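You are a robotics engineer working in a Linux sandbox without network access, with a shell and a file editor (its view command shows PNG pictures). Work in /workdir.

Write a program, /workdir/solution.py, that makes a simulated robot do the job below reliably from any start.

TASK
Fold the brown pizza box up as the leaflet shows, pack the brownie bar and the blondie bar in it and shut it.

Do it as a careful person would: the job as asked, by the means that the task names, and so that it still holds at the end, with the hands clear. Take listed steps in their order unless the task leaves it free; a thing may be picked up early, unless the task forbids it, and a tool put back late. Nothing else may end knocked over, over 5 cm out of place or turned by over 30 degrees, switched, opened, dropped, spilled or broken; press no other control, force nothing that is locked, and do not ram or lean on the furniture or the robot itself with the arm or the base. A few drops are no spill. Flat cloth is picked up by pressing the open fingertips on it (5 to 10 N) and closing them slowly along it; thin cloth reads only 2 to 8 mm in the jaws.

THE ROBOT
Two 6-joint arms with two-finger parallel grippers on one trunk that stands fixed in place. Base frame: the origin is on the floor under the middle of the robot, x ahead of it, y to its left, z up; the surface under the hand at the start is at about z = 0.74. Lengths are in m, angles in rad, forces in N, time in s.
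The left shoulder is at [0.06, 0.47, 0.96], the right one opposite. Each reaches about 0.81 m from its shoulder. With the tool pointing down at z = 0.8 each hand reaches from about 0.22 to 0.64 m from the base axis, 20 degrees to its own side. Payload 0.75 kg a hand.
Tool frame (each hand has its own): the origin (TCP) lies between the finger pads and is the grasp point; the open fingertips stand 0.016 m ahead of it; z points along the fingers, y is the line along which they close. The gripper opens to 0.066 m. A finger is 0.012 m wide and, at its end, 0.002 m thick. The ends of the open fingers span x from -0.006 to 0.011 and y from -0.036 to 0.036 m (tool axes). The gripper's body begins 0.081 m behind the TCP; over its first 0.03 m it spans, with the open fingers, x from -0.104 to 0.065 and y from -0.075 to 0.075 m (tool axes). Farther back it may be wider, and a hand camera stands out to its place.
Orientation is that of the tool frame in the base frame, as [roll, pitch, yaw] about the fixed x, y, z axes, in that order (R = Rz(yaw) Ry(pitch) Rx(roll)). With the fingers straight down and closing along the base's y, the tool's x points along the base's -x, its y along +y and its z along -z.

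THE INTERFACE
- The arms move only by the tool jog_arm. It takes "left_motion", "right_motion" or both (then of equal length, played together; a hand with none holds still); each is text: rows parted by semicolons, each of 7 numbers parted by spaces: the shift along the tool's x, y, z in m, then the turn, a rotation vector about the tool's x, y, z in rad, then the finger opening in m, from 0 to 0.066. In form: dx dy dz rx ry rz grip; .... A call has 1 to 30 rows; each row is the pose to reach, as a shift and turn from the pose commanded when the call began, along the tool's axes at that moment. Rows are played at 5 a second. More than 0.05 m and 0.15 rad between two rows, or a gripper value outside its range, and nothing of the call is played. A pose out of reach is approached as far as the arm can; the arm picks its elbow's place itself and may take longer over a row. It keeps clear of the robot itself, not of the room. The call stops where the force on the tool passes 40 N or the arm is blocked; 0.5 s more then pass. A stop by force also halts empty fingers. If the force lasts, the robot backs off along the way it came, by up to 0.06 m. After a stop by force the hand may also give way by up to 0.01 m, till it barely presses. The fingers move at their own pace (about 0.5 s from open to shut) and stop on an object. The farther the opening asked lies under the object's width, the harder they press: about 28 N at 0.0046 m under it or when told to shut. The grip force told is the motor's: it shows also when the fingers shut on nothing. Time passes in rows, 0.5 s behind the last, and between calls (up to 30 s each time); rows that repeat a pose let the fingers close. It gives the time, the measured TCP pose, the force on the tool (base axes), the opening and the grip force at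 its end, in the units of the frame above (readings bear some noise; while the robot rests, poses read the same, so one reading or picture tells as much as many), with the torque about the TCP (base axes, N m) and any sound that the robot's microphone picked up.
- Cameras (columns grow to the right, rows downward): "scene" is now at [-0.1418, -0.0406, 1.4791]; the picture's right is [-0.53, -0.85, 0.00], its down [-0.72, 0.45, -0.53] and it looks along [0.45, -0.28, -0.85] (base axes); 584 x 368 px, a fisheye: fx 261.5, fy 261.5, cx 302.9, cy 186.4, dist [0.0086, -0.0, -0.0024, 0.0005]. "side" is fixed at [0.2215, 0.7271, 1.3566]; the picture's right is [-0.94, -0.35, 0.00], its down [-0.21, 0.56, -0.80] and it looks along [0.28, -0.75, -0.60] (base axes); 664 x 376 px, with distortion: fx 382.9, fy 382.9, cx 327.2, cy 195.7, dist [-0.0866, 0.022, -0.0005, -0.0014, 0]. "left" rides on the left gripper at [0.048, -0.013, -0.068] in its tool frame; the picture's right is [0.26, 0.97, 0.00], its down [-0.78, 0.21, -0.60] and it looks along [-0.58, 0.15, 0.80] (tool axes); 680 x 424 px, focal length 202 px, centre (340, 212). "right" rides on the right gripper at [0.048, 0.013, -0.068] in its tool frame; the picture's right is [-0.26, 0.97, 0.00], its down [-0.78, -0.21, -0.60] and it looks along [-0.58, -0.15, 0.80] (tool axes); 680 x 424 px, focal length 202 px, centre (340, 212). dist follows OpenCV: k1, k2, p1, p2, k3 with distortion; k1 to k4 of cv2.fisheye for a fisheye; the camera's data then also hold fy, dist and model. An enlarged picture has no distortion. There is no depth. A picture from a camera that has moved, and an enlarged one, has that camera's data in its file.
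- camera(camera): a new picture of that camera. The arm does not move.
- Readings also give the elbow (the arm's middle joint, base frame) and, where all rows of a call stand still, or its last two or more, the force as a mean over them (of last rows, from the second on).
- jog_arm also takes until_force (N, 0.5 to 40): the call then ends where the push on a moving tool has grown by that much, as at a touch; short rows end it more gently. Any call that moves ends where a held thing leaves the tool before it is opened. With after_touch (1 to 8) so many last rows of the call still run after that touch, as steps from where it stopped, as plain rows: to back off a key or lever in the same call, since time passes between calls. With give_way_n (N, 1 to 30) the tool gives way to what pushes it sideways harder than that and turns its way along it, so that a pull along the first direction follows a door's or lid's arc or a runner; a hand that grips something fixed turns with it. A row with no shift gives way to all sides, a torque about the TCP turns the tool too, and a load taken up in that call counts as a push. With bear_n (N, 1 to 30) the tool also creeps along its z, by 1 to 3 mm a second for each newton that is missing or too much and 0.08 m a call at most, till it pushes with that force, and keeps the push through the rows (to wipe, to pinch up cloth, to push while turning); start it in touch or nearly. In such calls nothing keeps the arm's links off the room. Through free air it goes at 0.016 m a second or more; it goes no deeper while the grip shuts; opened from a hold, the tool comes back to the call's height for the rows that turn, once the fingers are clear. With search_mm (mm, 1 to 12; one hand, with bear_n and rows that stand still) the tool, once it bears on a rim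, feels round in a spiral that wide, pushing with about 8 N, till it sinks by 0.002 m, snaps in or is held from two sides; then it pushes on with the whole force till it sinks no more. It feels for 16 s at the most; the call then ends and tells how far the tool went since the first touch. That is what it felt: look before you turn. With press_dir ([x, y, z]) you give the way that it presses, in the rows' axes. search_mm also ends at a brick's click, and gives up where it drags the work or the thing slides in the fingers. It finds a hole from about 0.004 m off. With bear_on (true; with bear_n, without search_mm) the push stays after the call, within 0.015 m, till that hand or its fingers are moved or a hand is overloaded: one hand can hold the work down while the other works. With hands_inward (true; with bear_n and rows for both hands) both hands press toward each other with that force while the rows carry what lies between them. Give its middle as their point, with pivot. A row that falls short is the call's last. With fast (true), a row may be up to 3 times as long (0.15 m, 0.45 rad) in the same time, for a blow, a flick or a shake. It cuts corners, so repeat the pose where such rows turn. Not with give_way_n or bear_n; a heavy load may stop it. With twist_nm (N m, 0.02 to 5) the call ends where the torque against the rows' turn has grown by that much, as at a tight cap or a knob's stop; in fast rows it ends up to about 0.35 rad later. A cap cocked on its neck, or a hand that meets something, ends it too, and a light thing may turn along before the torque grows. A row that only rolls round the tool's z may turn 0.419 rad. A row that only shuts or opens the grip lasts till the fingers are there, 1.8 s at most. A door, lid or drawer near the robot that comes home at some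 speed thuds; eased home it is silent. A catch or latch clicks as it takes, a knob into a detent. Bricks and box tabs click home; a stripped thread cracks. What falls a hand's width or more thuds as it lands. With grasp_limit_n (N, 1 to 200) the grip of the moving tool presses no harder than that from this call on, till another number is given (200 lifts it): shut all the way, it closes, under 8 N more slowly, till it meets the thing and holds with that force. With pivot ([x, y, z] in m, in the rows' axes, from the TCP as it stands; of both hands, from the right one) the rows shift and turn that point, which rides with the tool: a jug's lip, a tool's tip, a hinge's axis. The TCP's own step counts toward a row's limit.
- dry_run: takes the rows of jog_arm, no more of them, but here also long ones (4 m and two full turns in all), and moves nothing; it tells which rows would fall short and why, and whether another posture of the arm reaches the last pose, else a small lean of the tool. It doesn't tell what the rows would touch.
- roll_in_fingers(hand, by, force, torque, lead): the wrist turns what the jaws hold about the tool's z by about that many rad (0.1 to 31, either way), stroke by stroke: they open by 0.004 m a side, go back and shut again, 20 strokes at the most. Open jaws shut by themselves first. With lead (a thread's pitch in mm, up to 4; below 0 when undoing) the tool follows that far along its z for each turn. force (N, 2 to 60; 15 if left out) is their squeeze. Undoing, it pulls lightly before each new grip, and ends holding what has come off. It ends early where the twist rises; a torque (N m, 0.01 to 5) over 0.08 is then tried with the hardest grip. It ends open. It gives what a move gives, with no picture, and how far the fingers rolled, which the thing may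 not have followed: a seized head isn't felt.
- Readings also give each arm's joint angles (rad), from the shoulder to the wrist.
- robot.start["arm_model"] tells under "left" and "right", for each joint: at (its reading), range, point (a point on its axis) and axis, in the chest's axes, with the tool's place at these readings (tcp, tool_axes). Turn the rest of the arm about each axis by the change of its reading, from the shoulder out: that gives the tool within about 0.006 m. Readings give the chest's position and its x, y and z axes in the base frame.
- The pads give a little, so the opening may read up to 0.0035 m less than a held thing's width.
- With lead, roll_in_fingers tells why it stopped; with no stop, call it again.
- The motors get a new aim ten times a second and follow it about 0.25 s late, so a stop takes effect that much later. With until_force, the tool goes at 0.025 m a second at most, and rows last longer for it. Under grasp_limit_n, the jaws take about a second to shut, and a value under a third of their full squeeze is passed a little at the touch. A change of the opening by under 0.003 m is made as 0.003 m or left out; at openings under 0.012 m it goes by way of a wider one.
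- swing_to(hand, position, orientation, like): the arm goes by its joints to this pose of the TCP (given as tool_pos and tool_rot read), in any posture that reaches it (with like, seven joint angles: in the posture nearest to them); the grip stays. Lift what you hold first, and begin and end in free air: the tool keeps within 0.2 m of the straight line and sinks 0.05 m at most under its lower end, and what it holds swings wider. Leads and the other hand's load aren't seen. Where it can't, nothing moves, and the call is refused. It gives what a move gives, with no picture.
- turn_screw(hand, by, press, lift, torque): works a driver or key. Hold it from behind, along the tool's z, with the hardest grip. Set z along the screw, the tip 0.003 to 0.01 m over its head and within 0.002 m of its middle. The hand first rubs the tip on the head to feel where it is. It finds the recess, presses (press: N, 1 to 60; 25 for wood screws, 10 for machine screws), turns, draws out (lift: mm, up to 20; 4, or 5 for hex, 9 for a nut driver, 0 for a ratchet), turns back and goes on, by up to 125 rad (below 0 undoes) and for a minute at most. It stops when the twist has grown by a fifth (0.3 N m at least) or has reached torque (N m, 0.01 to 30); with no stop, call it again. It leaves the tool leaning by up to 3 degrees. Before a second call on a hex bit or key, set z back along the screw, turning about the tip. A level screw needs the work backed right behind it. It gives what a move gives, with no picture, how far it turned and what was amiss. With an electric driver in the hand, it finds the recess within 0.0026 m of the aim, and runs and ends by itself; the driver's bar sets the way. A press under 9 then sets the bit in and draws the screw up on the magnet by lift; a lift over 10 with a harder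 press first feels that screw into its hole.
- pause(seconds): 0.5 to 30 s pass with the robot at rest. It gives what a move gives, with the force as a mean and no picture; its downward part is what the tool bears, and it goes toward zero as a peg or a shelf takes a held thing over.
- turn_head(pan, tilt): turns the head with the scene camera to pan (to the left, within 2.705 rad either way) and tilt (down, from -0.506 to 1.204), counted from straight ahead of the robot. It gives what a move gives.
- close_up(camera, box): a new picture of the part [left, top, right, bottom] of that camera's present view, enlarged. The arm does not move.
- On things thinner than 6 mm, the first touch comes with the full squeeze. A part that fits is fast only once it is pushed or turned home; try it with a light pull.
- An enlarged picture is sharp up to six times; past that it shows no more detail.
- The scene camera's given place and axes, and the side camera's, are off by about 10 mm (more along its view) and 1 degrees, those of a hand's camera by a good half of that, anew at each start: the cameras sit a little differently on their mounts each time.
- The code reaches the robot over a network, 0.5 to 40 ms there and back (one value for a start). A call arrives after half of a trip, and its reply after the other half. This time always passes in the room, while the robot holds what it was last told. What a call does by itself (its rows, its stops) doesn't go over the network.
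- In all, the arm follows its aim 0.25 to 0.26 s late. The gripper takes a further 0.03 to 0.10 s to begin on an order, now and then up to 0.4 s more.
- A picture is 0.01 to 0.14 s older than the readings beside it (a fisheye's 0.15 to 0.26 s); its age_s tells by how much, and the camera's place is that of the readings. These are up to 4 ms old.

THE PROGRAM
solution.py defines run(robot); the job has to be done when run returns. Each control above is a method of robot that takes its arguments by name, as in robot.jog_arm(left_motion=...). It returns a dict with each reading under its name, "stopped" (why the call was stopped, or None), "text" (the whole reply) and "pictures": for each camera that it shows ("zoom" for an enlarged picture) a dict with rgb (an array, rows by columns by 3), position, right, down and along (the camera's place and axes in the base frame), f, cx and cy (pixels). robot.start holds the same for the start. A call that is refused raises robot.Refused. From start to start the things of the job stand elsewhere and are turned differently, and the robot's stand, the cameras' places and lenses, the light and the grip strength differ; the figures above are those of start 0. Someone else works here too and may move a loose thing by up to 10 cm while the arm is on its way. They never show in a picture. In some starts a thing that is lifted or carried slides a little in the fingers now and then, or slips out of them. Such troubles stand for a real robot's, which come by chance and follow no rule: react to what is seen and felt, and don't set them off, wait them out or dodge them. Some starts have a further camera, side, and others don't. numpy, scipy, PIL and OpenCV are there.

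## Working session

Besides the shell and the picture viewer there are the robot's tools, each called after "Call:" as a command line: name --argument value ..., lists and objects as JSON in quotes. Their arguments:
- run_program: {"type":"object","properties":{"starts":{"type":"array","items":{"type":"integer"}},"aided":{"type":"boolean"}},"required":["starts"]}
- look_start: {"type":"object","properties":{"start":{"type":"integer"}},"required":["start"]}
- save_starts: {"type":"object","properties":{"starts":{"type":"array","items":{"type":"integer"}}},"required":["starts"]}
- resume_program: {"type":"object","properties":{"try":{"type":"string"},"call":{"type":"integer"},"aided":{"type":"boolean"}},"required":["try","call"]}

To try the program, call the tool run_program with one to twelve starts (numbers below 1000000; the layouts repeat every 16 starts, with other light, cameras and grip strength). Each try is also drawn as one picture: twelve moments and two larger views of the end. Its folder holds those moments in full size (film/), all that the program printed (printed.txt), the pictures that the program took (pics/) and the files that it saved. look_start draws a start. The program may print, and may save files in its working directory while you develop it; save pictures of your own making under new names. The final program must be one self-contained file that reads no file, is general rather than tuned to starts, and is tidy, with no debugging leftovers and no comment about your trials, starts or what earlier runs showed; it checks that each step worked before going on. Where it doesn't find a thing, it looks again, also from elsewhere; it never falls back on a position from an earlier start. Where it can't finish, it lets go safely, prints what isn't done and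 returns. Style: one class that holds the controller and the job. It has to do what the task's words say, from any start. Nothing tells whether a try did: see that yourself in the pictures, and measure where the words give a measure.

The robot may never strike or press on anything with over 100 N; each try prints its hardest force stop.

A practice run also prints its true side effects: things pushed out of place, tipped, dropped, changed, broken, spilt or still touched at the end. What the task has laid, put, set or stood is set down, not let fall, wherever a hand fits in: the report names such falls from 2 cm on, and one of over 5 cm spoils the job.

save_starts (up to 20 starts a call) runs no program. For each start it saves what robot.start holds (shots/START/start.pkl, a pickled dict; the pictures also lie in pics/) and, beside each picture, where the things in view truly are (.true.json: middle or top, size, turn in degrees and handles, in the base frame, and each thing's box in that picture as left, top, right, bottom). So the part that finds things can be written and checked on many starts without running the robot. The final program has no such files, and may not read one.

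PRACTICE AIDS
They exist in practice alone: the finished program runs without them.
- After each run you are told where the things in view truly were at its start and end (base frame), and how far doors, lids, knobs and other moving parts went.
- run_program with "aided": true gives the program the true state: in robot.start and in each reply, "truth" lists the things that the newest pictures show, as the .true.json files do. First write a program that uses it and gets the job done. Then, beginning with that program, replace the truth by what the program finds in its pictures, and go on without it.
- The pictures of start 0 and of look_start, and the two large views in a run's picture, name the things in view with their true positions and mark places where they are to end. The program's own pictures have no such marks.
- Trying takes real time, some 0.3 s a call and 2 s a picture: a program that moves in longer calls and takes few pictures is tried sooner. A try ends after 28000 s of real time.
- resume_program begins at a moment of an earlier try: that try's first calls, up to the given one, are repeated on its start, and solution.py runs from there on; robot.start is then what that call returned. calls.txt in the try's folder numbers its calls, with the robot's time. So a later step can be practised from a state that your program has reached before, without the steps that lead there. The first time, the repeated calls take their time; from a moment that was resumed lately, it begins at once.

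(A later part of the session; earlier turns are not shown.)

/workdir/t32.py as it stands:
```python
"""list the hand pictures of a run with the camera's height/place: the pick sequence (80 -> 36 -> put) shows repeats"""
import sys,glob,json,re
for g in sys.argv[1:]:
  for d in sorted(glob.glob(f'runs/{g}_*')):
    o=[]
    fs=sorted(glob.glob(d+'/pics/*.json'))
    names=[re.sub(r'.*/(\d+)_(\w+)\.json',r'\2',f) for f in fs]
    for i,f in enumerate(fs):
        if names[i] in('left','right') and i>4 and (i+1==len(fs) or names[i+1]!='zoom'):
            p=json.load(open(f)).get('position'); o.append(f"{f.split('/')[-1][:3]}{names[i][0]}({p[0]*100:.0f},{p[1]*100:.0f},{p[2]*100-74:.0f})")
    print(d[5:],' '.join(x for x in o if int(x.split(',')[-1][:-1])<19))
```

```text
truly, parts that move: brown pizza box right side turns from 90 (shut) to 0 (open) degrees: 0 at the start, 0 to 141.5 on the way, 89.4 at the end; brown pizza box front wall turns from 90 (shut) to 0 (open) degrees: -0 at the start, -0.2 to 90.5 on the way, 89.5 at the end; brown pizza box left side turns from 90 (shut) to 0 (open) degrees: 0 at the start, 0 to 140.9 on the way, 89.2 at the end; brown pizza box back wall turns from 90 (shut) to 0 (open) degrees: -0 at the start, -1.3 to 90.5 on the way, 87.7 at the end; brown pizza box wall top turns from 90 (shut) to 0 (open) degrees: -0 at the start, -1.4 to 90.4 on the way, 88.6 at the end; brown pizza box right front ear turns from 90 (shut) to 0 (open) degrees: -0 at the start, -7.7 to 135.7 on the way, 89.6 at the end; brown pizza box left front ear turns from 90 (shut) to 0 (open) degrees: -0 at the start, -6.1 to 133.9 on the way, 89.6 at the end; brown pizza box right back ear turns from 90 (shut) to 0 (open) degrees: 0 at the start, -7.7 to 153.2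 on the way, 89.5 at the end

start 180: the program ran to its end; ended at 845 s after 407 calls; force stops 0; side effects: none; picture: runs/088_start180/film.png
truly, at the start (base frame, m): brown pizza box middle [0.343, -0.025, 0.741], turned -17.0 degrees; brownie bar middle [0.293, -0.313, 0.75], turned 20.0 degrees; brown pizza box inside top [0.343, -0.024, 0.742], turned -17.0 degrees; blondie bar middle [0.483, -0.318, 0.75], turned -19.0 degrees; brown pizza box back wall middle [0.378, 0.091, 0.741], turned to -0.0 degrees (shut 90.0, open 0.0); brown pizza box left side middle [0.231, 0.009, 0.741], turned to 0.0 degrees (shut 90.0, open 0.0); brown pizza box right side middle [0.455, -0.059, 0.741], turned to 0.0 degrees (shut 90.0, open 0.0); brown pizza box left back ear middle [0.266, 0.124, 0.741], turned to 0.0 degrees (shut 90.0, open 0.0); brown pizza box right back ear middle [0.489, 0.056, 0.741], turned to 0.0 degrees (shut 90.0, open 0.0); brown pizza box front wall middle [0.308, -0.14, 0.741], turned to -0.0 degrees (shut 90.0, open 0.0); brown pizza box wall top middle [0.3, -0.168, 0.741], turned to -0.0 degrees (shut 90.0, open 0.0); brown pizza box left front ear middle [0.196, -0.107, 0.741], turned to -0.0 degrees (shut 90.0, open 0.0); brown pizza box right front ear middle [0.419, -0.175, 0.741], turned to -0.0 degrees (shut 90.0, open 0.0); brown pizza box lid middle [0.412, 0.203, 0.741], turned to 0.0 degrees (shut 90.0, open 0.0); brown pizza box inner wall middle [0.291, -0.194, 0.741], turned to -0.0 degrees (shut 90.0, open 0.0); brown pizza box left lid wing middle [0.309, 0.238, 0.741], turned to 0.0 degrees (shut 90.0, open 0.0)
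truly, at the end (base frame, m): brown pizza box middle [0.407, -0.039, 0.741], turned 10.0 degrees; brownie bar middle [0.408, 0.007, 0.752], turned 10.0 degrees; brown pizza box inside top [0.407, -0.038, 0.742], turned 10.0 degrees; blondie bar middle [0.414, -0.07, 0.752], turned 10.0 degrees; brown pizza box left front ear middle [0.362, -0.141, 0.767], turned to 89.6 degrees (shut 90.0, open 0.0); brown pizza box wall top middle [0.423, -0.131, 0.793], turned to 86.1 degrees (shut 90.0, open 0.0); brown pizza box front wall middle [0.423, -0.133, 0.767], turned to 89.5 degrees (shut 90.0, open 0.0); brown pizza box inner wall middle [0.422, -0.128, 0.768], turned to 93.0 degrees (shut 90.0, open 0.0); brown pizza box lid flap middle [0.422, -0.124, 0.766], turned to 86.1 degrees (shut 90.0, open 0.0); brown pizza box right front ear middle [0.484, -0.12, 0.767], turned to 89.6 degrees (shut 90.0, open 0.0); brown pizza box left side middle [0.317, -0.055, 0.767], turned to 89.5 degrees (shut 90.0, open 0.0); brown pizza box left lid wing middle [0.321, -0.052, 0.77], turned to 90.6 degrees (shut 90.0, open 0.0); brown pizza box back wall middle [0.39, 0.055, 0.767], turned to 87.8 degrees (shut 90.0, open 0.0); brown pizza box left back ear middle [0.328, 0.041, 0.767], turned to 89.5 degrees (shut 90.0, open 0.0); brown pizza box lid middle [0.406, -0.034, 0.79], turned to 93.8 degrees (shut 90.0, open 0.0); brown pizza box right back ear middle [0.453, 0.063, 0.767], turned to 89.5 degrees (shut 90.0, open 0.0)
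truly, parts that move: brown pizza box back wall turns from 90 (shut) to 0 (open) degrees: -0 at the start, -0.3 to 90.5 on the way, 87.8 at the end; brown pizza box left side turns from 90 (shut) to 0 (open) degrees: 0 at the start, 0 to 141.2 on the way, 89.5 at the end; brown pizza box right side turns from 90 (shut) to 0 (open) degrees: 0 at the start, 0 to 145.3 on the way, 89.7 at the end; brown pizza box left back ear turns from 90 (shut) to 0 (open) degrees: 0 at the start, -7.2 to 149.3 on the way, 89.5 at the end; brown pizza box right back ear turns from 90 (shut) to 0 (open) degrees: 0 at the start, -15.6 to 152.1 on the way, 89.5 at the end; brown pizza box front wall turns from 90 (shut) to 0 (open) degrees: -0 at the start, -0.2 to 90.5 on the way, 89.5 at the end; brown pizza box wall top turns from 90 (shut) to 0 (open) degrees: -0 at the start, -0 to 91.4 on the way, 86.1 at the end; brown pizza box left front ear turns from 90 (shut) to 0 (open) degrees: -0 at the start, -7.2 to 134.5 on the way, 89.6 at the end

start 181: the program ran to its end; ended at 831 s after 391 calls; force stops 0; side effects: none; picture: runs/088_start181/film.png
truly, at the start (base frame, m): brown pizza box middle [0.396, -0.021, 0.741], turned -16.0 degrees; brownie bar middle [0.284, -0.301, 0.75], turned 9.0 degrees; brown pizza box inside top [0.397, -0.02, 0.742], turned -16.0 degrees; blondie bar middle [0.453, -0.312, 0.75], turned 29.0 degrees; brown pizza box inner wall middle [0.348, -0.191, 0.741], turned to -0.0 degrees (shut 90.0, open 0.0); brown pizza box wall top middle [0.355, -0.164, 0.741], turned to -0.0 degrees (shut 90.0, open 0.0); brown pizza box left side middle [0.284, 0.011, 0.741], turned to 0.0 degrees (shut 90.0, open 0.0);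 brown pizza box front wall middle [0.363, -0.137, 0.741], turned to -0.0 degrees (shut 90.0, open 0.0); brown pizza box right front ear middle [0.475, -0.17, 0.741], turned to -0.0 degrees (shut 90.0, open 0.0); brown pizza box left front ear middle [0.251, -0.106, 0.741], turned to -0.0 degrees (shut 90.0, open 0.0); brown pizza box left back ear middle [0.317, 0.127, 0.741], turned to 0.0 degrees (shut 90.0, open 0.0); brown pizza box back wall middle [0.429, 0.095, 0.741], turned to -0.0 degrees (shut 90.0, open 0.0); brown pizza box right side middle [0.509, -0.053, 0.741], turned to 0.0 degrees (shut 90.0, open 0.0); brown pizza box left lid wing middle [0.358, 0.241, 0.741], turned to 0.0 degrees (shut 90.0, open 0.0); brown pizza box right back ear middle [0.541, 0.063, 0.741], turned to 0.0 degrees (shut 90.0, open 0.0); brown pizza box lid middle [0.461, 0.208, 0.741], turned to 0.0 degrees (shut 90.0, open 0.0)
truly, at the end (base frame, m): brown pizza box middle [0.412, -0.04, 0.741], turned 11.0 degrees; brownie bar middle [0.406, 0.001, 0.752], turned -169.0 degrees; brown pizza box inside top [0.411, -0.039, 0.742], turned 11.0 degrees; blondie bar middle [0.421, -0.071, 0.752], turned 12.0 degrees; brown pizza box left front ear middle [0.368, -0.143, 0.767], turned to 89.6 degrees (shut 90.0, open 0.0); brown pizza box wall top middle [0.429, -0.131, 0.793], turned to 86.5 degrees (shut 90.0, open 0.0); brown pizza box front wall middle [0.429, -0.133, 0.767], turned to 89.5 degrees (shut 90.0, open 0.0); brown pizza box inner wall middle [0.428, -0.128, 0.768], turned to 92.7 degrees (shut 90.0, open 0.0); brown pizza box lid flap middle [0.428, -0.126, 0.767], turned to 88.9 degrees (shut 90.0, open 0.0); brown pizza box right front ear middle [0.49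, -0.12, 0.767], turned to 89.6 degrees (shut 90.0, open 0.0); brown pizza box left lid wing middle [0.326, -0.056, 0.77], turned to 91.2 degrees (shut 90.0, open 0.0); brown pizza box left side middle [0.322, -0.057, 0.767], turned to 89.4 degrees (shut 90.0, open 0.0); brown pizza box lid middle [0.411, -0.037, 0.791], turned to 91.3 degrees (shut 90.0, open 0.0); brown pizza box back wall middle [0.394, 0.053, 0.767], turned to 90.0 degrees (shut 90.0, open 0.0); brown pizza box left back ear middle [0.332, 0.039, 0.767], turned to 89.6 degrees (shut 90.0, open 0.0); brown pizza box right back ear middle [0.457, 0.062, 0.767], turned to 89.6 degrees (shut 90.0, open 0.0)
truly, parts that move: brown pizza box inner wall turns from 90 (shut) to 0 (open) degrees: -0 at the start, -0 to 132.6 on the way, 92.7 at the end; brown pizza box wall top turns from 90 (shut) to 0 (open) degrees: -0 at the start, -0 to 89 on the way, 86.5 at the end; brown pizza box left side turns from 90 (shut) to 0 (open) degrees: 0 at the start, 0 to 141 on the way, 89.4 at the end; brown pizza box front wall turns from 90 (shut) to 0 (open) degrees: -0 at the start, -0.1 to 92.2 on the way, 89.5 at the end; brown pizza box right front ear turns from 90 (shut) to 0 (open) degrees: -0 at the start, -7.6 to 136.9 on the way, 89.6 at the end; brown pizza box left front ear turns from 90 (shut) to 0 (open) degrees: -0 at the start, -7.1 to 134.8 on the way, 89.6 at the end; brown pizza box left back ear turns from 90 (shut) to 0 (open) degrees: 0 at the start, -7.1 to 149.2 on the way, 89.6 at the end; brown pizza box back wall turns from 90 (shut) to 0 (open) degrees: -0 at the start, -0.2 to 90.5 on the way, 90 at the end

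start 185: the program ran to its end; ended at 969 s after 465 calls; force stops 0; side effects: none; picture: runs/088_start185/film.png
truly, at the start (base frame, m): brown pizza box middle [0.344, 0.151, 0.741], turned 25.0 degrees; brownie bar middle [0.497, -0.1, 0.75], turned 44.0 degrees; brown pizza box inside top [0.343, 0.152, 0.742], turned 25.0 degrees; blondie bar middle [0.635, 0.196, 0.75], turned 5.0 degrees; brown pizza box left front ear middle [0.29, -0.009, 0.741], turned to -0.0 degrees (shut 90.0, open 0.0); brown pizza box inner wall middle [0.419, -0.009, 0.741], turned to -0.0 degrees (shut 90.0, open 0.0); brown pizza box wall top middle [0.407, 0.016, 0.741], turned to -0.0 degrees (shut 90.0, open 0.0); brown pizza box front wall middle [0.395, 0.042, 0.741], turned to -0.0 degrees (shut 90.0, open 0.0); brown pizza box back wall middle [0.292, 0.26, 0.741], turned to -0.0 degrees (shut 90.0, open 0.0); brown pizza box right back ear middle [0.398, 0.309, 0.741], turned to 0.0 degrees (shut 90.0, open 0.0); brown pizza box right side middle [0.45, 0.201, 0.741], turned to 0.0 degrees (shut 90.0, open 0.0); brown pizza box left back ear middle [0.187, 0.21, 0.741], turned to 0.0 degrees (shut 90.0, open 0.0); brown pizza box lid middle [0.243, 0.366, 0.741], turned to 0.0 degrees (shut 90.0, open 0.0); brown pizza box left side middle [0.238, 0.101, 0.741], turned to 0.0 degrees (shut 90.0, open 0.0); brown pizza box right lid wing middle [0.339, 0.416, 0.741], turned to 0.0 degrees (shut 90.0, open 0.0); brown pizza box right front ear middle [0.501, 0.091, 0.741], turned to -0.0 degrees (shut 90.0, open 0.0)
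truly, at the end (base frame, m): brown pizza box middle [0.408, -0.03, 0.741], turned 8.0 degrees; brownie bar middle [0.416, -0.059, 0.752], turned 8.0 degrees; brown pizza box inside top [0.408, -0.029, 0.742], turned 8.0 degrees; blondie bar middle [0.408, 0.007, 0.752], turned 8.0 degrees; brown pizza box wall top middle [0.421, -0.122, 0.793], turned to 87.0 degrees (shut 90.0, open 0.0); brown pizza box left front ear middle [0.36, -0.131, 0.767], turned to 89.6 degrees (shut 90.0, open 0.0); leaflet middle [0.412, 0.591, 0.873], turned -46.0 degrees; brown pizza box front wall middle [0.422, -0.124, 0.767], turned to 89.5 degrees (shut 90.0, open 0.0); brown pizza box inner wall middle [0.421, -0.119, 0.768], turned to 92.2 degrees (shut 90.0, open 0.0); brown pizza box lid flap middle [0.421, -0.117, 0.768], turned to 89.7 degrees (shut 90.0, open 0.0); brown pizza box right front ear middle [0.483, -0.113, 0.767], turned to 89.6 degrees (shut 90.0, open 0.0); brown pizza box back wall middle [0.394, 0.063, 0.767], turned to 90.3 degrees (shut 90.0, open 0.0); brown pizza box left back ear middle [0.331, 0.052, 0.767], turned to 89.8 degrees (shut 90.0, open 0.0); brown pizza box left lid wing middle [0.322, -0.043, 0.771], turned to 91.2 degrees (shut 90.0, open 0.0); brown pizza box left side middle [0.317, -0.044, 0.767], turned to 89.5 degrees (shut 90.0, open 0.0); brown pizza box right back ear middle [0.457, 0.07, 0.767], turned to 89.8 degrees (shut 90.0, open 0.0)
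truly, parts that move: brown pizza box left front ear turns from 90 (shut) to 0 (open) degrees: -0 at the start, -12.5 to 135.1 on the way, 89.6 at the end; brown pizza box inner wall turns from 90 (shut) to 0 (open) degrees: -0 at the start, -0.6 to 126 on the way, 92.2 at the end; brown pizza box wall top turns from 90 (shut) to 0 (open) degrees: -0 at the start, -1.1 to 90.1 on the way, 87 at the end; brown pizza box front wall turns from 90 (shut) to 0 (open) degrees: -0 at the start, -0.2 to 90.5 on the way, 89.5 at the end; brown pizza box back wall turns from 90 (shut) to 0 (open) degrees: -0 at the start, -0.7 to 90.5 on the way, 90.3 at the end; brown pizza box right back ear turns from 90 (shut) to 0 (open) degrees: 0 at the start, -6.4 to 151.6 on the way, 89.8 at the end; brown pizza box right side turns from 90 (shut) to 0 (open) degrees: 0 at the start, 0 to 140.9 on the way, 89.2 at the end; brown pizza box left back ear turns from 90 (shut) to 0 (open) degrees: 0 at the start, -12.4 to 149.3 on the way, 89.8 at the end

start 190: the program ran to its end; ended at 909 s after 433 calls; force stops 0; side effects: none; picture: runs/088_start190/film.png
truly, at the start (base frame, m): brown pizza box middle [0.31, 0.174, 0.741], turned 39.0 degrees; brownie bar middle [0.471, -0.06, 0.75], turned 56.0 degrees; brown pizza box inside top [0.31, 0.175, 0.742], turned 39.0 degrees; blondie bar middle [0.6, 0.16, 0.75], turned 66.0 degrees; leaflet middle [0.569, 0.463, 0.873], turned -43.0 degrees; brown pizza box right back ear middle [0.325, 0.341, 0.741], turned to 0.0 degrees (shut 90.0, open 0.0); brown pizza box right lid wing middle [0.241, 0.429, 0.741], turned to 0.0 degrees (shut 90.0, open 0.0); brown pizza box right side middle [0.401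, 0.248, 0.741], turned to 0.0 degrees (shut 90.0, open 0.0); brown pizza box left front ear middle [0.297, 0.006, 0.741], turned to -0.0 degrees (shut 90.0, open 0.0); brown pizza box back wall middle [0.234, 0.267, 0.741], turned to -0.0 degrees (shut 90.0, open 0.0); brown pizza box lid middle [0.16, 0.358, 0.741], turned to 0.0 degrees (shut 90.0, open 0.0); brown pizza box left side middle [0.22, 0.1, 0.741], turned to 0.0 degrees (shut 90.0, open 0.0); brown pizza box wall top middle [0.405, 0.058, 0.741], turned to -0.0 degrees (shut 90.0, open 0.0); brown pizza box front wall middle [0.387, 0.08, 0.741], turned to -0.0 degrees (shut 90.0, open 0.0); brown pizza box inner wall middle [0.423, 0.037, 0.741], turned to -0.0 degrees (shut 90.0, open 0.0); brown pizza box right front ear middle [0.478, 0.154, 0.741], turned to -0.0 degrees (shut 90.0, open 0.0)
truly, at the end (base frame, m): brown pizza box middle [0.406, -0.039, 0.741], turned 9.0 degrees; brownie bar middle [0.416, -0.064, 0.752], turned 9.0 degrees; brown pizza box inside top [0.406, -0.037, 0.742], turned 9.0 degrees; blondie bar middle [0.405, -0.002, 0.752], turned -171.0 degrees; brown pizza box left front ear middle [0.36, -0.14, 0.767], turned to 89.6 degrees (shut 90.0, open 0.0); brown pizza box wall top middle [0.421, -0.13, 0.793], turned to 86.6 degrees (shut 90.0, open 0.0); leaflet middle [0.569, 0.463, 0.873], turned -43.0 degrees; brown pizza box front wall middle [0.421, -0.132, 0.767], turned to 89.5 degrees (shut 90.0, open 0.0); brown pizza box inner wall middle [0.421, -0.127, 0.768], turned to 92.6 degrees (shut 90.0, open 0.0); brown pizza box lid flap middle [0.42, -0.125, 0.769], turned to 89.9 degrees (shut 90.0, open 0.0); brown pizza box right front ear middle [0.482,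 -0.12, 0.767], turned to 89.6 degrees (shut 90.0, open 0.0); brown pizza box left lid wing middle [0.32, -0.053, 0.771], turned to 91.2 degrees (shut 90.0, open 0.0); brown pizza box left side middle [0.316, -0.053, 0.767], turned to 89.2 degrees (shut 90.0, open 0.0); brown pizza box back wall middle [0.391, 0.055, 0.767], turned to 90.3 degrees (shut 90.0, open 0.0); brown pizza box left back ear middle [0.328, 0.042, 0.767], turned to 89.8 degrees (shut 90.0, open 0.0); brown pizza box lid middle [0.405, -0.035, 0.792], turned to 90.3 degrees (shut 90.0, open 0.0)
truly, parts that move: brown pizza box right back ear turns from 90 (shut) to 0 (open) degrees: 0 at the start, -5.9 to 151.9 on the way, 89.8 at the end; brown pizza box right lid wing turns from 90 (shut) to 0 (open) degrees: 0 at the start, 0 to 151.2 on the way, 90.2 at the end; brown pizza box right side turns from 90 (shut) to 0 (open) degrees: 0 at the start, 0 to 140.5 on the way, 89.2 at the end; brown pizza box left front ear turns from 90 (shut) to 0 (open) degrees: -0 at the start, -10.2 to 134.4 on the way, 89.6 at the end; brown pizza box back wall turns from 90 (shut) to 0 (open) degrees: -0 at the start, -0.7 to 90.5 on the way, 90.3 at the end; brown pizza box lid turns from 90 (shut) to 0 (open) degrees: 0 at the start, -2.8 to 90.3 on the way, 90.3 at the end; brown pizza box left side turns from 90 (shut) to 0 (open) degrees: 0 at the start, 0 to 143.6 on the way, 89.2 at the end; brown pizza box wall top turns from 90 (shut) to 0 (open) degrees: -0 at the start, -0.8 to 90 on the way, 86.6 at the end
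```

```bash
cd /workdir && cmp solution.py final_v3.py && echo same && wc -l solution.py && python3 t32.py 088 | head -80
```

```text
same
1698 solution.py
088_start172 015l(28,18,16) 017l(30,8,15) 031r(26,-13,16) 033r(35,-7,15) 377r(28,-30,16) 380r(28,-30,11) 395r(34,2,16) 403r(53,-27,16) 406r(53,-28,11)
088_start173 015l(27,17,16) 017l(29,7,15) 031r(26,-13,16) 033r(35,-7,16) 359r(30,-31,16) 362r(30,-31,12) 376r(35,1,16) 384r(50,-28,16) 387r(50,-29,11)
088_start174 015l(27,17,16) 017l(29,7,15) 031r(30,-16,16) 033r(37,-8,15) 046r(42,-10,15) 050r(43,-10,11) 053r(48,-10,14) 057r(49,-10,10) 072r(52,-22,14) 134l(28,16,17) 136l(30,6,15) 149r(25,-13,16) 151r(35,-7,15) 432r(53,-22,15) 435r(53,-22,11) 449r(35,-6,16) 457l(59,22,15) 459l(59,22,11)
088_start175 015l(26,16,17) 017l(29,6,15) 031r(24,-11,16) 033r(34,-7,15) 357r(30,-28,15) 359r(30,-28,11) 372r(35,2,15) 380r(59,-26,15) 382r(59,-26,11) 394r(35,-5,15) 402r(58,-25,15) 405r(59,-25,11)
088_start176 015l(28,18,17) 017l(29,8,15) 031r(25,-13,17) 033r(35,-7,15) 381r(24,-29,16) 384r(24,-29,12) 387r(29,-31,16) 390r(30,-31,12) 405r(33,1,16) 414r(47,-28,16) 417r(48,-28,11)
088_start177 015l(26,16,17) 017l(29,6,15) 031r(25,-12,16) 033r(35,-7,15) 361r(26,-30,15) 364r(27,-30,11) 379r(35,0,15) 387r(46,-37,15) 390r(46,-37,11)
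088_start178 015l(30,19,17) 017l(30,9,15) 031r(26,-13,16) 033r(35,-7,15) 358r(25,-32,15) 361r(24,-26,15) 363r(23,-26,11) 376r(34,1,15) 384r(39,-31,15) 387r(39,-32,11)
088_start179 015l(27,17,17) 017l(29,7,15) 031r(29,-16,16) 033r(37,-8,15) 046r(43,-12,16) 050r(46,-7,16) 053r(46,-7,11) 069r(52,-23,16) 079r(54,-12,15) 082r(55,-12,10) 174l(28,18,17) 176l(30,8,15) 188r(25,-12,17) 190r(35,-6,16) 480r(52,-22,16) 483r(52,-23,12) 496r(34,2,16) 504r(59,-27,17) 507r(59,-28,12)
088_start180 015l(30,19,17) 017l(30,9,15) 031r(26,-14,16) 033r(36,-7,15) 359r(23,-31,16) 361r(23,-32,11) 374r(35,1,16) 382r(43,-29,16) 384r(44,-29,11) 396r(35,-6,16) 404r(43,-28,16) 407r(44,-28,11)
088_start181 015l(28,18,17) 017l(30,8,15) 031r(25,-12,16) 033r(35,-7,15) 359r(34,-30,16) 362r(34,-30,11) 377r(34,1,16) 386r(39,-33,15) 389r(45,-27,16) 392r(45,-27,11)
088_start185 015l(26,17,17) 017l(29,7,15) 031r(29,-16,16) 033r(37,-8,15) 046r(45,-13,16) 050r(44,-13,11) 064r(52,-24,16) 104l(28,17,16) 106l(30,6,15) 117r(30,-3,18) 119r(26,-12,16) 121r(36,-7,15) 442r(52,-23,16) 445r(53,-24,11) 459r(35,-5,16) 467l(56,16,15) 470l(56,17,10)
088_start190 015l(27,17,17) 017l(29,7,15) 031r(29,-16,16) 033r(37,-8,15) 047r(43,-10,16) 050r(43,-10,11) 065r(53,-22,15) 105l(28,17,17) 107l(30,6,15) 120r(25,-12,16) 122r(35,-7,15) 409r(54,-21,16) 411r(53,-22,11) 425r(35,-6,16) 433l(59,22,15) 436l(59,22,11)
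```

```bash
cd /workdir && ls && ls -d */ | head -40 && cat t32.py && cat tile.py
```

```text
__pycache__
bat.py
bat2.py
build.py
col.py
dev.py
e.py
ed.py
edit1.py
edit2.py
edit3.py
edit4.py
ev.py
evs.py
final.py
final_v1.py
final_v2.py
final_v3.py
fing.py
flat0.py
fv.py
geo.py
job.py
job_v1.py
job_v2.py
job_v3.py
job_v4.py
job_v5.py
job_v6.py
job_v7.py
job_v8.py
job_v9.py
kin0.py
lg.py
lib0.py
lib1.py
mk.sh
mock.py
mont.py
pics
raw.py
rl.py
runs
sab.py
shf.py
shots
show.py
solution.py
srch.py
start0
t1.py
t10.py
t11.py
t12.py
t13.py
t14.py
t15.py
t16.py
t17.py
t18.py
t19.py
t2.py
t20.py
t21.py
t22.py
t23.py
t24.py
t25.py
t26.py
t27.py
t28.py
t29.py
t3.py
t30.py
t31.py
t32.py
t4.py
t5.py
t6.py
t7.py
t8.py
t9.py
tile.py
tmp
top.py
vis.py
__pycache__/
pics/
runs/
shots/
start0/
tmp/
"""list the hand pictures of a run with the camera's height/place: the pick sequence (80 -> 36 -> put) shows repeats"""
import sys,glob,json,re
for g in sys.argv[1:]:
  for d in sorted(glob.glob(f'runs/{g}_*')):
    o=[]
    fs=sorted(glob.glob(d+'/pics/*.json'))
    names=[re.sub(r'.*/(\d+)_(\w+)\.json',r'\2',f) for f in fs]
    for i,f in enumerate(fs):
        if names[i] in('left','right') and i>4 and (i+1==len(fs) or names[i+1]!='zoom'):
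            p=json.load(open(f)).get('position'); o.append(f"{f.split('/')[-1][:3]}{names[i][0]}({p[0]*100:.0f},{p[1]*100:.0f},{p[2]*100-74:.0f})")
    print(d[5:],' '.join(x for x in o if int(x.split(',')[-1][:-1])<19))
import sys,cv2,numpy as np,os
def tile(files,out='tmp/a.png',cols=3,w=640,h=None):
    ims=[]
    for f in files:
        im=cv2.imread(f) if isinstance(f,str) else f
        hh=h or int(w*0.62)
        k=min(w/im.shape[1],hh/im.shape[0])
        im=cv2.resize(im,None,fx=k,fy=k,interpolation=cv2.INTER_AREA if k<1 else cv2.INTER_CUBIC)
        c=np.zeros((hh,w,3),np.uint8); c[:min(hh,im.shape[0]),:min(w,im.shape[1])]=im[:hh,:w]
        if isinstance(f,str): cv2.putText(c,os.path.basename(f)[:-4],(4,16),0,.55,(0,0,255),2)
        ims.append(c)
    while len(ims)%cols: ims.append(ims[0]*0)
    cv2.imwrite(out,np.vstack([np.hstack(ims[i:i+cols]) for i in range(0,len(ims),cols)]))
if __name__=='__main__':
    tile(sys.argv[3:],cols=int(sys.argv[1]),w=int(sys.argv[2]))
```

```bash
cd /workdir && for s in 175 180 176 178 181 179 174; do echo == $s; cat runs/088_start$s/printed.txt | tail -8; done; ls runs/088_start175 runs/088_start175/pics | tail -50
```

```text
== 175
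== 180
== 176
== 178
== 181
== 179
== 174
344_right.json
344_right.png
346_zoom.json
346_zoom.png
350_scene.json
350_scene.png
354_scene.json
354_scene.png
357_right.json
357_right.png
359_right.json
359_right.png
370_right.json
370_right.png
371_zoom.json
371_zoom.png
372_right.json
372_right.png
377_scene.json
377_scene.png
380_right.json
380_right.png
382_right.json
382_right.png
392_right.json
392_right.png
393_zoom.json
393_zoom.png
394_right.json
394_right.png
399_scene.json
399_scene.png
402_right.json
402_right.png
405_right.json
405_right.png
417_right.json
417_right.png
418_zoom.json
418_zoom.png
419_right.json
419_right.png
440_zoom.json
440_zoom.png
442_left.json
442_left.png
445_right.json
445_right.png
447_zoom.json
447_zoom.png
```

```bash
cd /workdir && awk '$1+0>=378 && $1+0<=410' runs/088_start175/calls.txt | cut -c1-260; echo; awk '$1+0>=380 && $1+0<=412' runs/088_start180/calls.txt | cut -c1-260
```

```text
378 783.0 s jog_arm
379 784.9 s jog_arm
380 790.2 s jog_arm
381 792.3 s jog_arm
382 795.2 s jog_arm
383 796.7 s jog_arm
384 800.3 s jog_arm
385 803.4 s jog_arm
386 804.1 s jog_arm
387 804.9 s jog_arm
388 809.4 s pause
389 812.9 s jog_arm
390 818.9 s jog_arm
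391 821.2 s jog_arm
392 821.2 s close_up
393 826.4 s jog_arm
394 826.4 s camera
395 829.7 s jog_arm
396 832.8 s jog_arm
397 832.8 s camera
398 835.8 s jog_arm
399 835.8 s close_up
400 841.7 s jog_arm
401 842.4 s jog_arm
402 843.3 s jog_arm
403 844.0 s jog_arm
404 844.9 s jog_arm

380 778.4 s jog_arm
381 782.9 s jog_arm
382 784.6 s jog_arm
383 790.0 s jog_arm
384 792.1 s jog_arm
385 795.0 s jog_arm
386 796.5 s jog_arm
387 800.1 s jog_arm
388 803.2 s jog_arm
389 803.9 s jog_arm
390 804.6 s jog_arm
391 809.1 s pause
392 812.7 s jog_arm
393 818.8 s jog_arm
394 821.1 s jog_arm
395 821.1 s close_up
396 826.3 s jog_arm
397 826.3 s camera
398 829.7 s jog_arm
399 832.8 s jog_arm
400 832.8 s camera
401 835.8 s jog_arm
402 835.8 s close_up
403 841.8 s jog_arm
404 842.5 s jog_arm
405 843.4 s jog_arm
406 844.1 s jog_arm
407 845.1 s jog_arm
```

```bash
cd /workdir && P=runs/088_start175/pics; Q=runs/088_start180/pics; ls $Q | sed -n '/^37/,/^42/p' | grep png | tr '\n' ' '; python3 tile.py 3 520 $P/380_right.png $P/382_right.png $P/392_right.png $P/394_right.png $P/399_scene.png $P/402_right.png $P/405_right.png $P/417_right.png $P/419_right.png; cp tmp/a.png tmp/a175.png; python3 tile.py 3 520 $Q/382_right.png $Q/384_right.png $Q/394_right.png $Q/396_right.png $Q/401_scene.png $Q/404_right.png $Q/407_right.png $Q/419_right.png $Q/421_right.png; cp tmp/a.png tmp/a180.png
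```

```text
372_right.png 373_zoom.png 374_right.png 379_scene.png 382_right.png 384_right.png 394_right.png 395_zoom.png 396_right.png 401_scene.png 404_right.png 407_right.png 419_right.png 
```

View /workdir/tmp/a175.png

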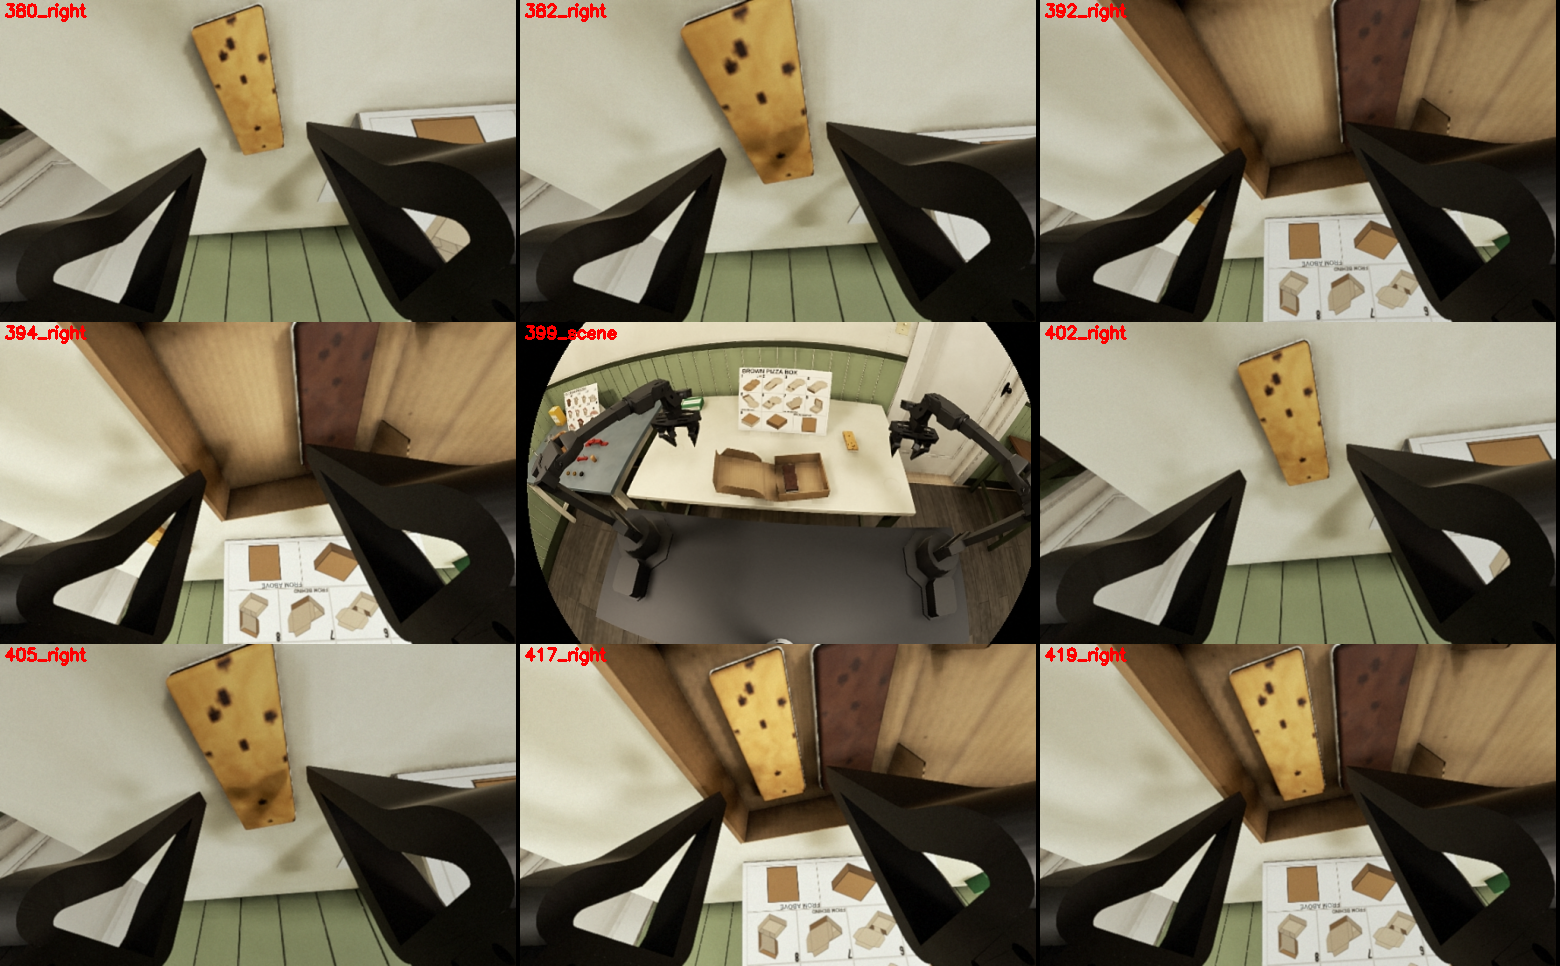

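```bash
cd /workdir && Q=runs/088_start180/pics; python3 tile.py 3 520 $Q/382_right.png $Q/384_right.png $Q/394_right.png $Q/396_right.png $Q/401_scene.png $Q/404_right.png $Q/407_right.png $Q/419_right.png; cp tmp/a.png tmp/a180.png; ls $Q | grep png | tail -12
```

```text
395_zoom.png
396_right.png
401_scene.png
404_right.png
407_right.png
419_right.png
420_zoom.png
421_right.png
442_zoom.png
444_left.png
447_right.png
449_zoom.png
```

View /workdir/tmp/a180.png

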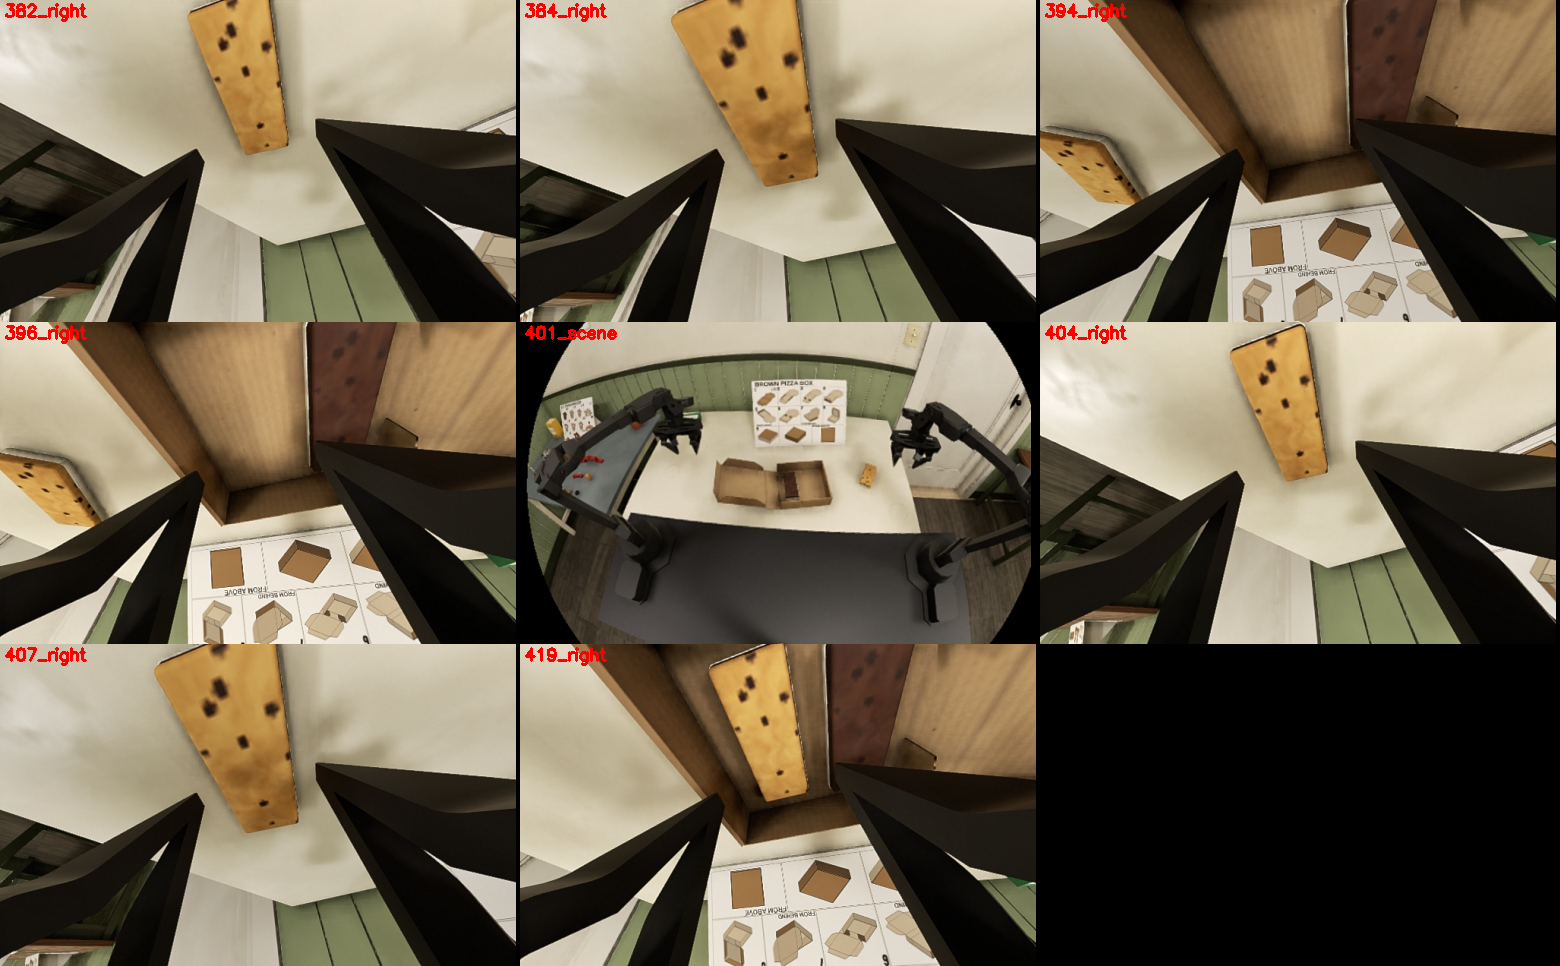

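```bash
cd /workdir && ls runs/088_start175 runs/088_start175/film; grep -n "def grip_bar" -A 150 solution.py | head -260
```

```text
runs/088_start175:
calls.txt
film
film.png
pics
printed.txt
solution.py

runs/088_start175/film:
00_0s.png
01_28s.png
02_58s.png
03_101s.png
04_152s.png
05_217s.png
06_275s.png
07_389s.png
08_554s.png
09_668s.png
10_734s.png
11_845s.png
1451:    def grip_bar(self, place, plan):
1452-        arm, (point, axes) = plan.arm, self.in_box(place)
1453-        goal = point + max(8, 36 * abs(plan.take[2, 1])) * Z
1454-        self.line(arm, point + 30 * Z, axes @ plan.take)
1455-        self.line(arm, goal, step=8)
1456-        self.settle(arm)
1457-        if self.pose(arm, TIP)[0][2] > goal[2] + 3:
1458-            self.line(arm, goal)
1459-        self.limit_grip(arm, 4)
1460-        self.carrier = arm
1461-        self.line(arm, grip=0)
1462-        self.line(arm, rows=6)
1463-        self.play()
1464-        plan.height = max(8, self.pose(arm, TIP)[0][2])
1465-        if 33 < self.opening(arm) < 57:
1466-            self.line(arm, point + 30 * Z, step=6)
1467-            self.play()
1468-            if self.holds_bar(arm):
1469-                return True
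1470-        self.release(arm, OPEN)
1471-        return False
1472-
1473-    def release(self, arm, grip):
1474-        self.line(arm, grip=grip, rows=4)
1475-        self.line(arm, rows=2)
1476-        self.limit_grip(arm, 200)
1477-        self.carrier = None
1478-
1479-    def move_bar(self, name, place, planner):
1480-        """Takes a bar to where the planner says; returns where it is then seen and whether it slipped on the way."""
1481-        plan = self.pick_bar(name, place, planner)
1482-        arm, (point, axes) = plan.arm, self.in_box(plan.goal)
1483-        height = plan.height + 15 * abs(plan.put[1, 2])
1484-        self.rise(arm, height + 68)
1485-        self.travel(arm, point + (height + 68) * Z, axes @ plan.put, height=0)
1486-        self.settle(arm, tries=1)
1487-        if self.holds_bar(arm):
1488-            self.line(arm, point + (height + 15) * Z, step=12)
1489-            self.settle(arm, tries=1)
1490-        slipped = not self.holds_bar(arm)
1491-        if not slipped:
1492-            self.line(arm, point + height * Z, step=4)
1493-            self.line(arm, rows=2)
1494-            self.play()
1495-        self.release(arm, 61)
1496-        self.rise(arm, 80)
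1497-        self.line(arm, grip=OPEN)
1498-        self.settle(arm, tries=1)
1499-        if self.lies_inside(plan.goal):
1500-            self.locate(arm)
1501-        seen = self.find_bar(self.hand_view(arm), name, plan.goal, 150, 1.5)
1502-        self.park(arm)
1503-        return self.spot_bar(name) if seen is None else seen, slipped
1504-
1505-    def clear_table(self):
1506-        """Moves a bar aside if it lies where the blank is to be folded and there is a better place for it."""
1507-        def planner(start):
1508-            return self.plan_move(start, self.free_places(start, boxes), 46)
1509-
1510-        boxes = np.linspace(self.box, WALL_WORK, 6)
1511-        outline = np.array(list(itertools.product(np.linspace(-0.5, 0.5, 5), repeat=2))) * BAR[:2]
1512-        for name in BARS:
1513-            place, slipped = self.spot_bar(name), False
1514-            for attempt in itertools.count():
1515-                gap = self.box_distance(place[:2] + outline @ turn(Z, place[2])[:2, :2].T, boxes).min()
1516-                if gap > 5 and not slipped or not planner(place):
1517-                    break
1518-                if attempt == 4:
1519-                    raise Setback(f'the {name} bar is in the way')
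1520-                place, slipped = self.move_bar(name, place, planner)
1521-
1522-    def lies_inside(self, place):
1523-        point, axes = self.in_box(place)
1524-        return (abs(point[:2]) + abs(axes[:2, :2]) @ BAR[:2] / 2 < 80).all()
1525-
1526-    def plan_packing(self, place, slots):
1527-        """A way for a bar to a free slot in the box or, if it lies too far off for that, to a nearer place."""
1528-        free = [v for v in slots if all(abs(v - taken) > 55 for taken in self.packed.values())]
1529-        return (self.plan_move(place, [self.box + turn(Z, self.box[2]) @ (0, v, 0) for v in free], 26)
1530-                or self.plan_move(place, self.free_places(place, [self.box]), 46))
1531-
1532-    def pack_bar(self, name, slots):
1533-        """Sets a bar down in the box. If it slips from the fingers, it is taken up again, wherever it lands."""
1534-        place, slipped = self.spot_bar(name), False
1535-        for attempt in itertools.count():
1536-            if self.lies_inside(place) and not slipped:
1537-                break
1538-            if attempt == 5:
1539-                raise Setback(f'the {name} bar is not in the box')
1540-            place, slipped = self.move_bar(name, place, lambda start: self.plan_packing(start, slots))
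1541-        self.packed[name] = self.in_box(place)[0][1]
1542-
1543-    def pack(self):
1544-        """Packs the first bar into the slot that the second need not be carried over."""
1545-        self.look()
1546-        self.drag(LID_WORK, 30)
1547-        second = self.in_box(self.spot_bar(BARS[1]))[0]
1548-        slots = sorted((-30, 42), key=lambda v: -abs(v - second[1]))
1549-        for name in BARS:
1550-            if name not in self.packed:
1551-                self.pack_bar(name, slots)
1552-
1553-    # -------------------------------------------------------------- shutting
1554-
1555-    def behind_lid(self, along, back, lid):
1556-        point, axes = self.on_panel('lid', (0, 146.7 + along), {'back': back, 'lid': lid})
1557-        return point - 3 * axes[:, 2]
1558-
1559-    def swing_lid(self):
1560-        """Pushes the lid over from behind until its wings are in, while the right hand stops the box."""
1561-        arm, stop = self.left, self.right
1562-        back, lid = self.angles['back'], self.angles['lid']
1563-        way = BENT_SWING if lid > 18 else FRESH_SWING
1564-        states = [state for state in way if sum(state[1:]) > back + lid] or way[-1:]
1565-        edge = self.behind_lid(182, back, lid)
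1566-        tilt = np.interp(edge[2], (25, 55), (40, 55))
1567-        if back + lid < 45:
1568-            approach = np.maximum(edge + [(0, 40, 30), (0, 14, -30), (0, -12, -24)], (-np.inf, -np.inf, tilt - 35))
1569-        else:
1570-            outward = sin(back + lid) * V - cos(back + lid) * Z
1571-            approach = self.behind_lid(states[0][0], back, lid) + np.outer((45, 25, 8), outward)
1572-        steep, axes = (self.facing(arm, -V * sin(angle) - Z * cos(angle), U) for angle in (tilt, 55))
1573-        self.travel(arm, approach[0], steep, grip=0)
1574-        self.line(arm, approach[1])
1575-        self.travel(stop, np.array([0, -125.0, 60]), self.facing(stop, V * sin(52) - Z * cos(52), U), grip=OPEN)
1576-        self.settle(arm, stop, tries=1)
1577-        self.line(stop, np.array([0, -110.0, 26]))
1578-        self.line(stop, np.array([0, -98.0, 26]), step=4)
1579-        self.line(arm, approach[2])
1580-        for state in states:
1581-            self.line(arm, self.behind_lid(*state), axes, step=10 if state[2] < 50 else 6)
1582-            if state[2] == 45:
1583-                self.line(arm, rows=2)
1584-                self.play()
1585-                if (self.pose(arm, TIP)[0] - self.behind_lid(*state)) @ unit(V + Z) > 8:
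1586-                    raise Setback('the wings did not go in')
1587-        self.play()
1588-        self.angles.update(back=90.0, lid=64.0)
1589-
1590-    def straddle(self, lid, flap, above=0):
1591-        """The right hand's pose with one fingertip on the lid and the other on its flap."""
1592-        spots = (self.on_panel(name, (0, v), {'lid': lid, 'flap': flap}) for name, v in (('lid', 294), ('flap', 357)))
1593-        return self.astride(*(point - axes[:, 2] + above * Z for point, axes in spots))
1594-
1595-    def tuck_flap(self):
1596-        """The right jaws take the lid over, squeeze its flap in and bring both down, while the left hand
1597-        backs the box."""
1598-        stop, arm, flap = self.left, self.right, self.angles['flap']
1599-        self.line(arm, np.array([0, -135.0, 45]))
1600-        self.line(arm, np.array([0, -135.0, 130]))
1601-        self.line(arm, **self.straddle(64, flap, 35))
```

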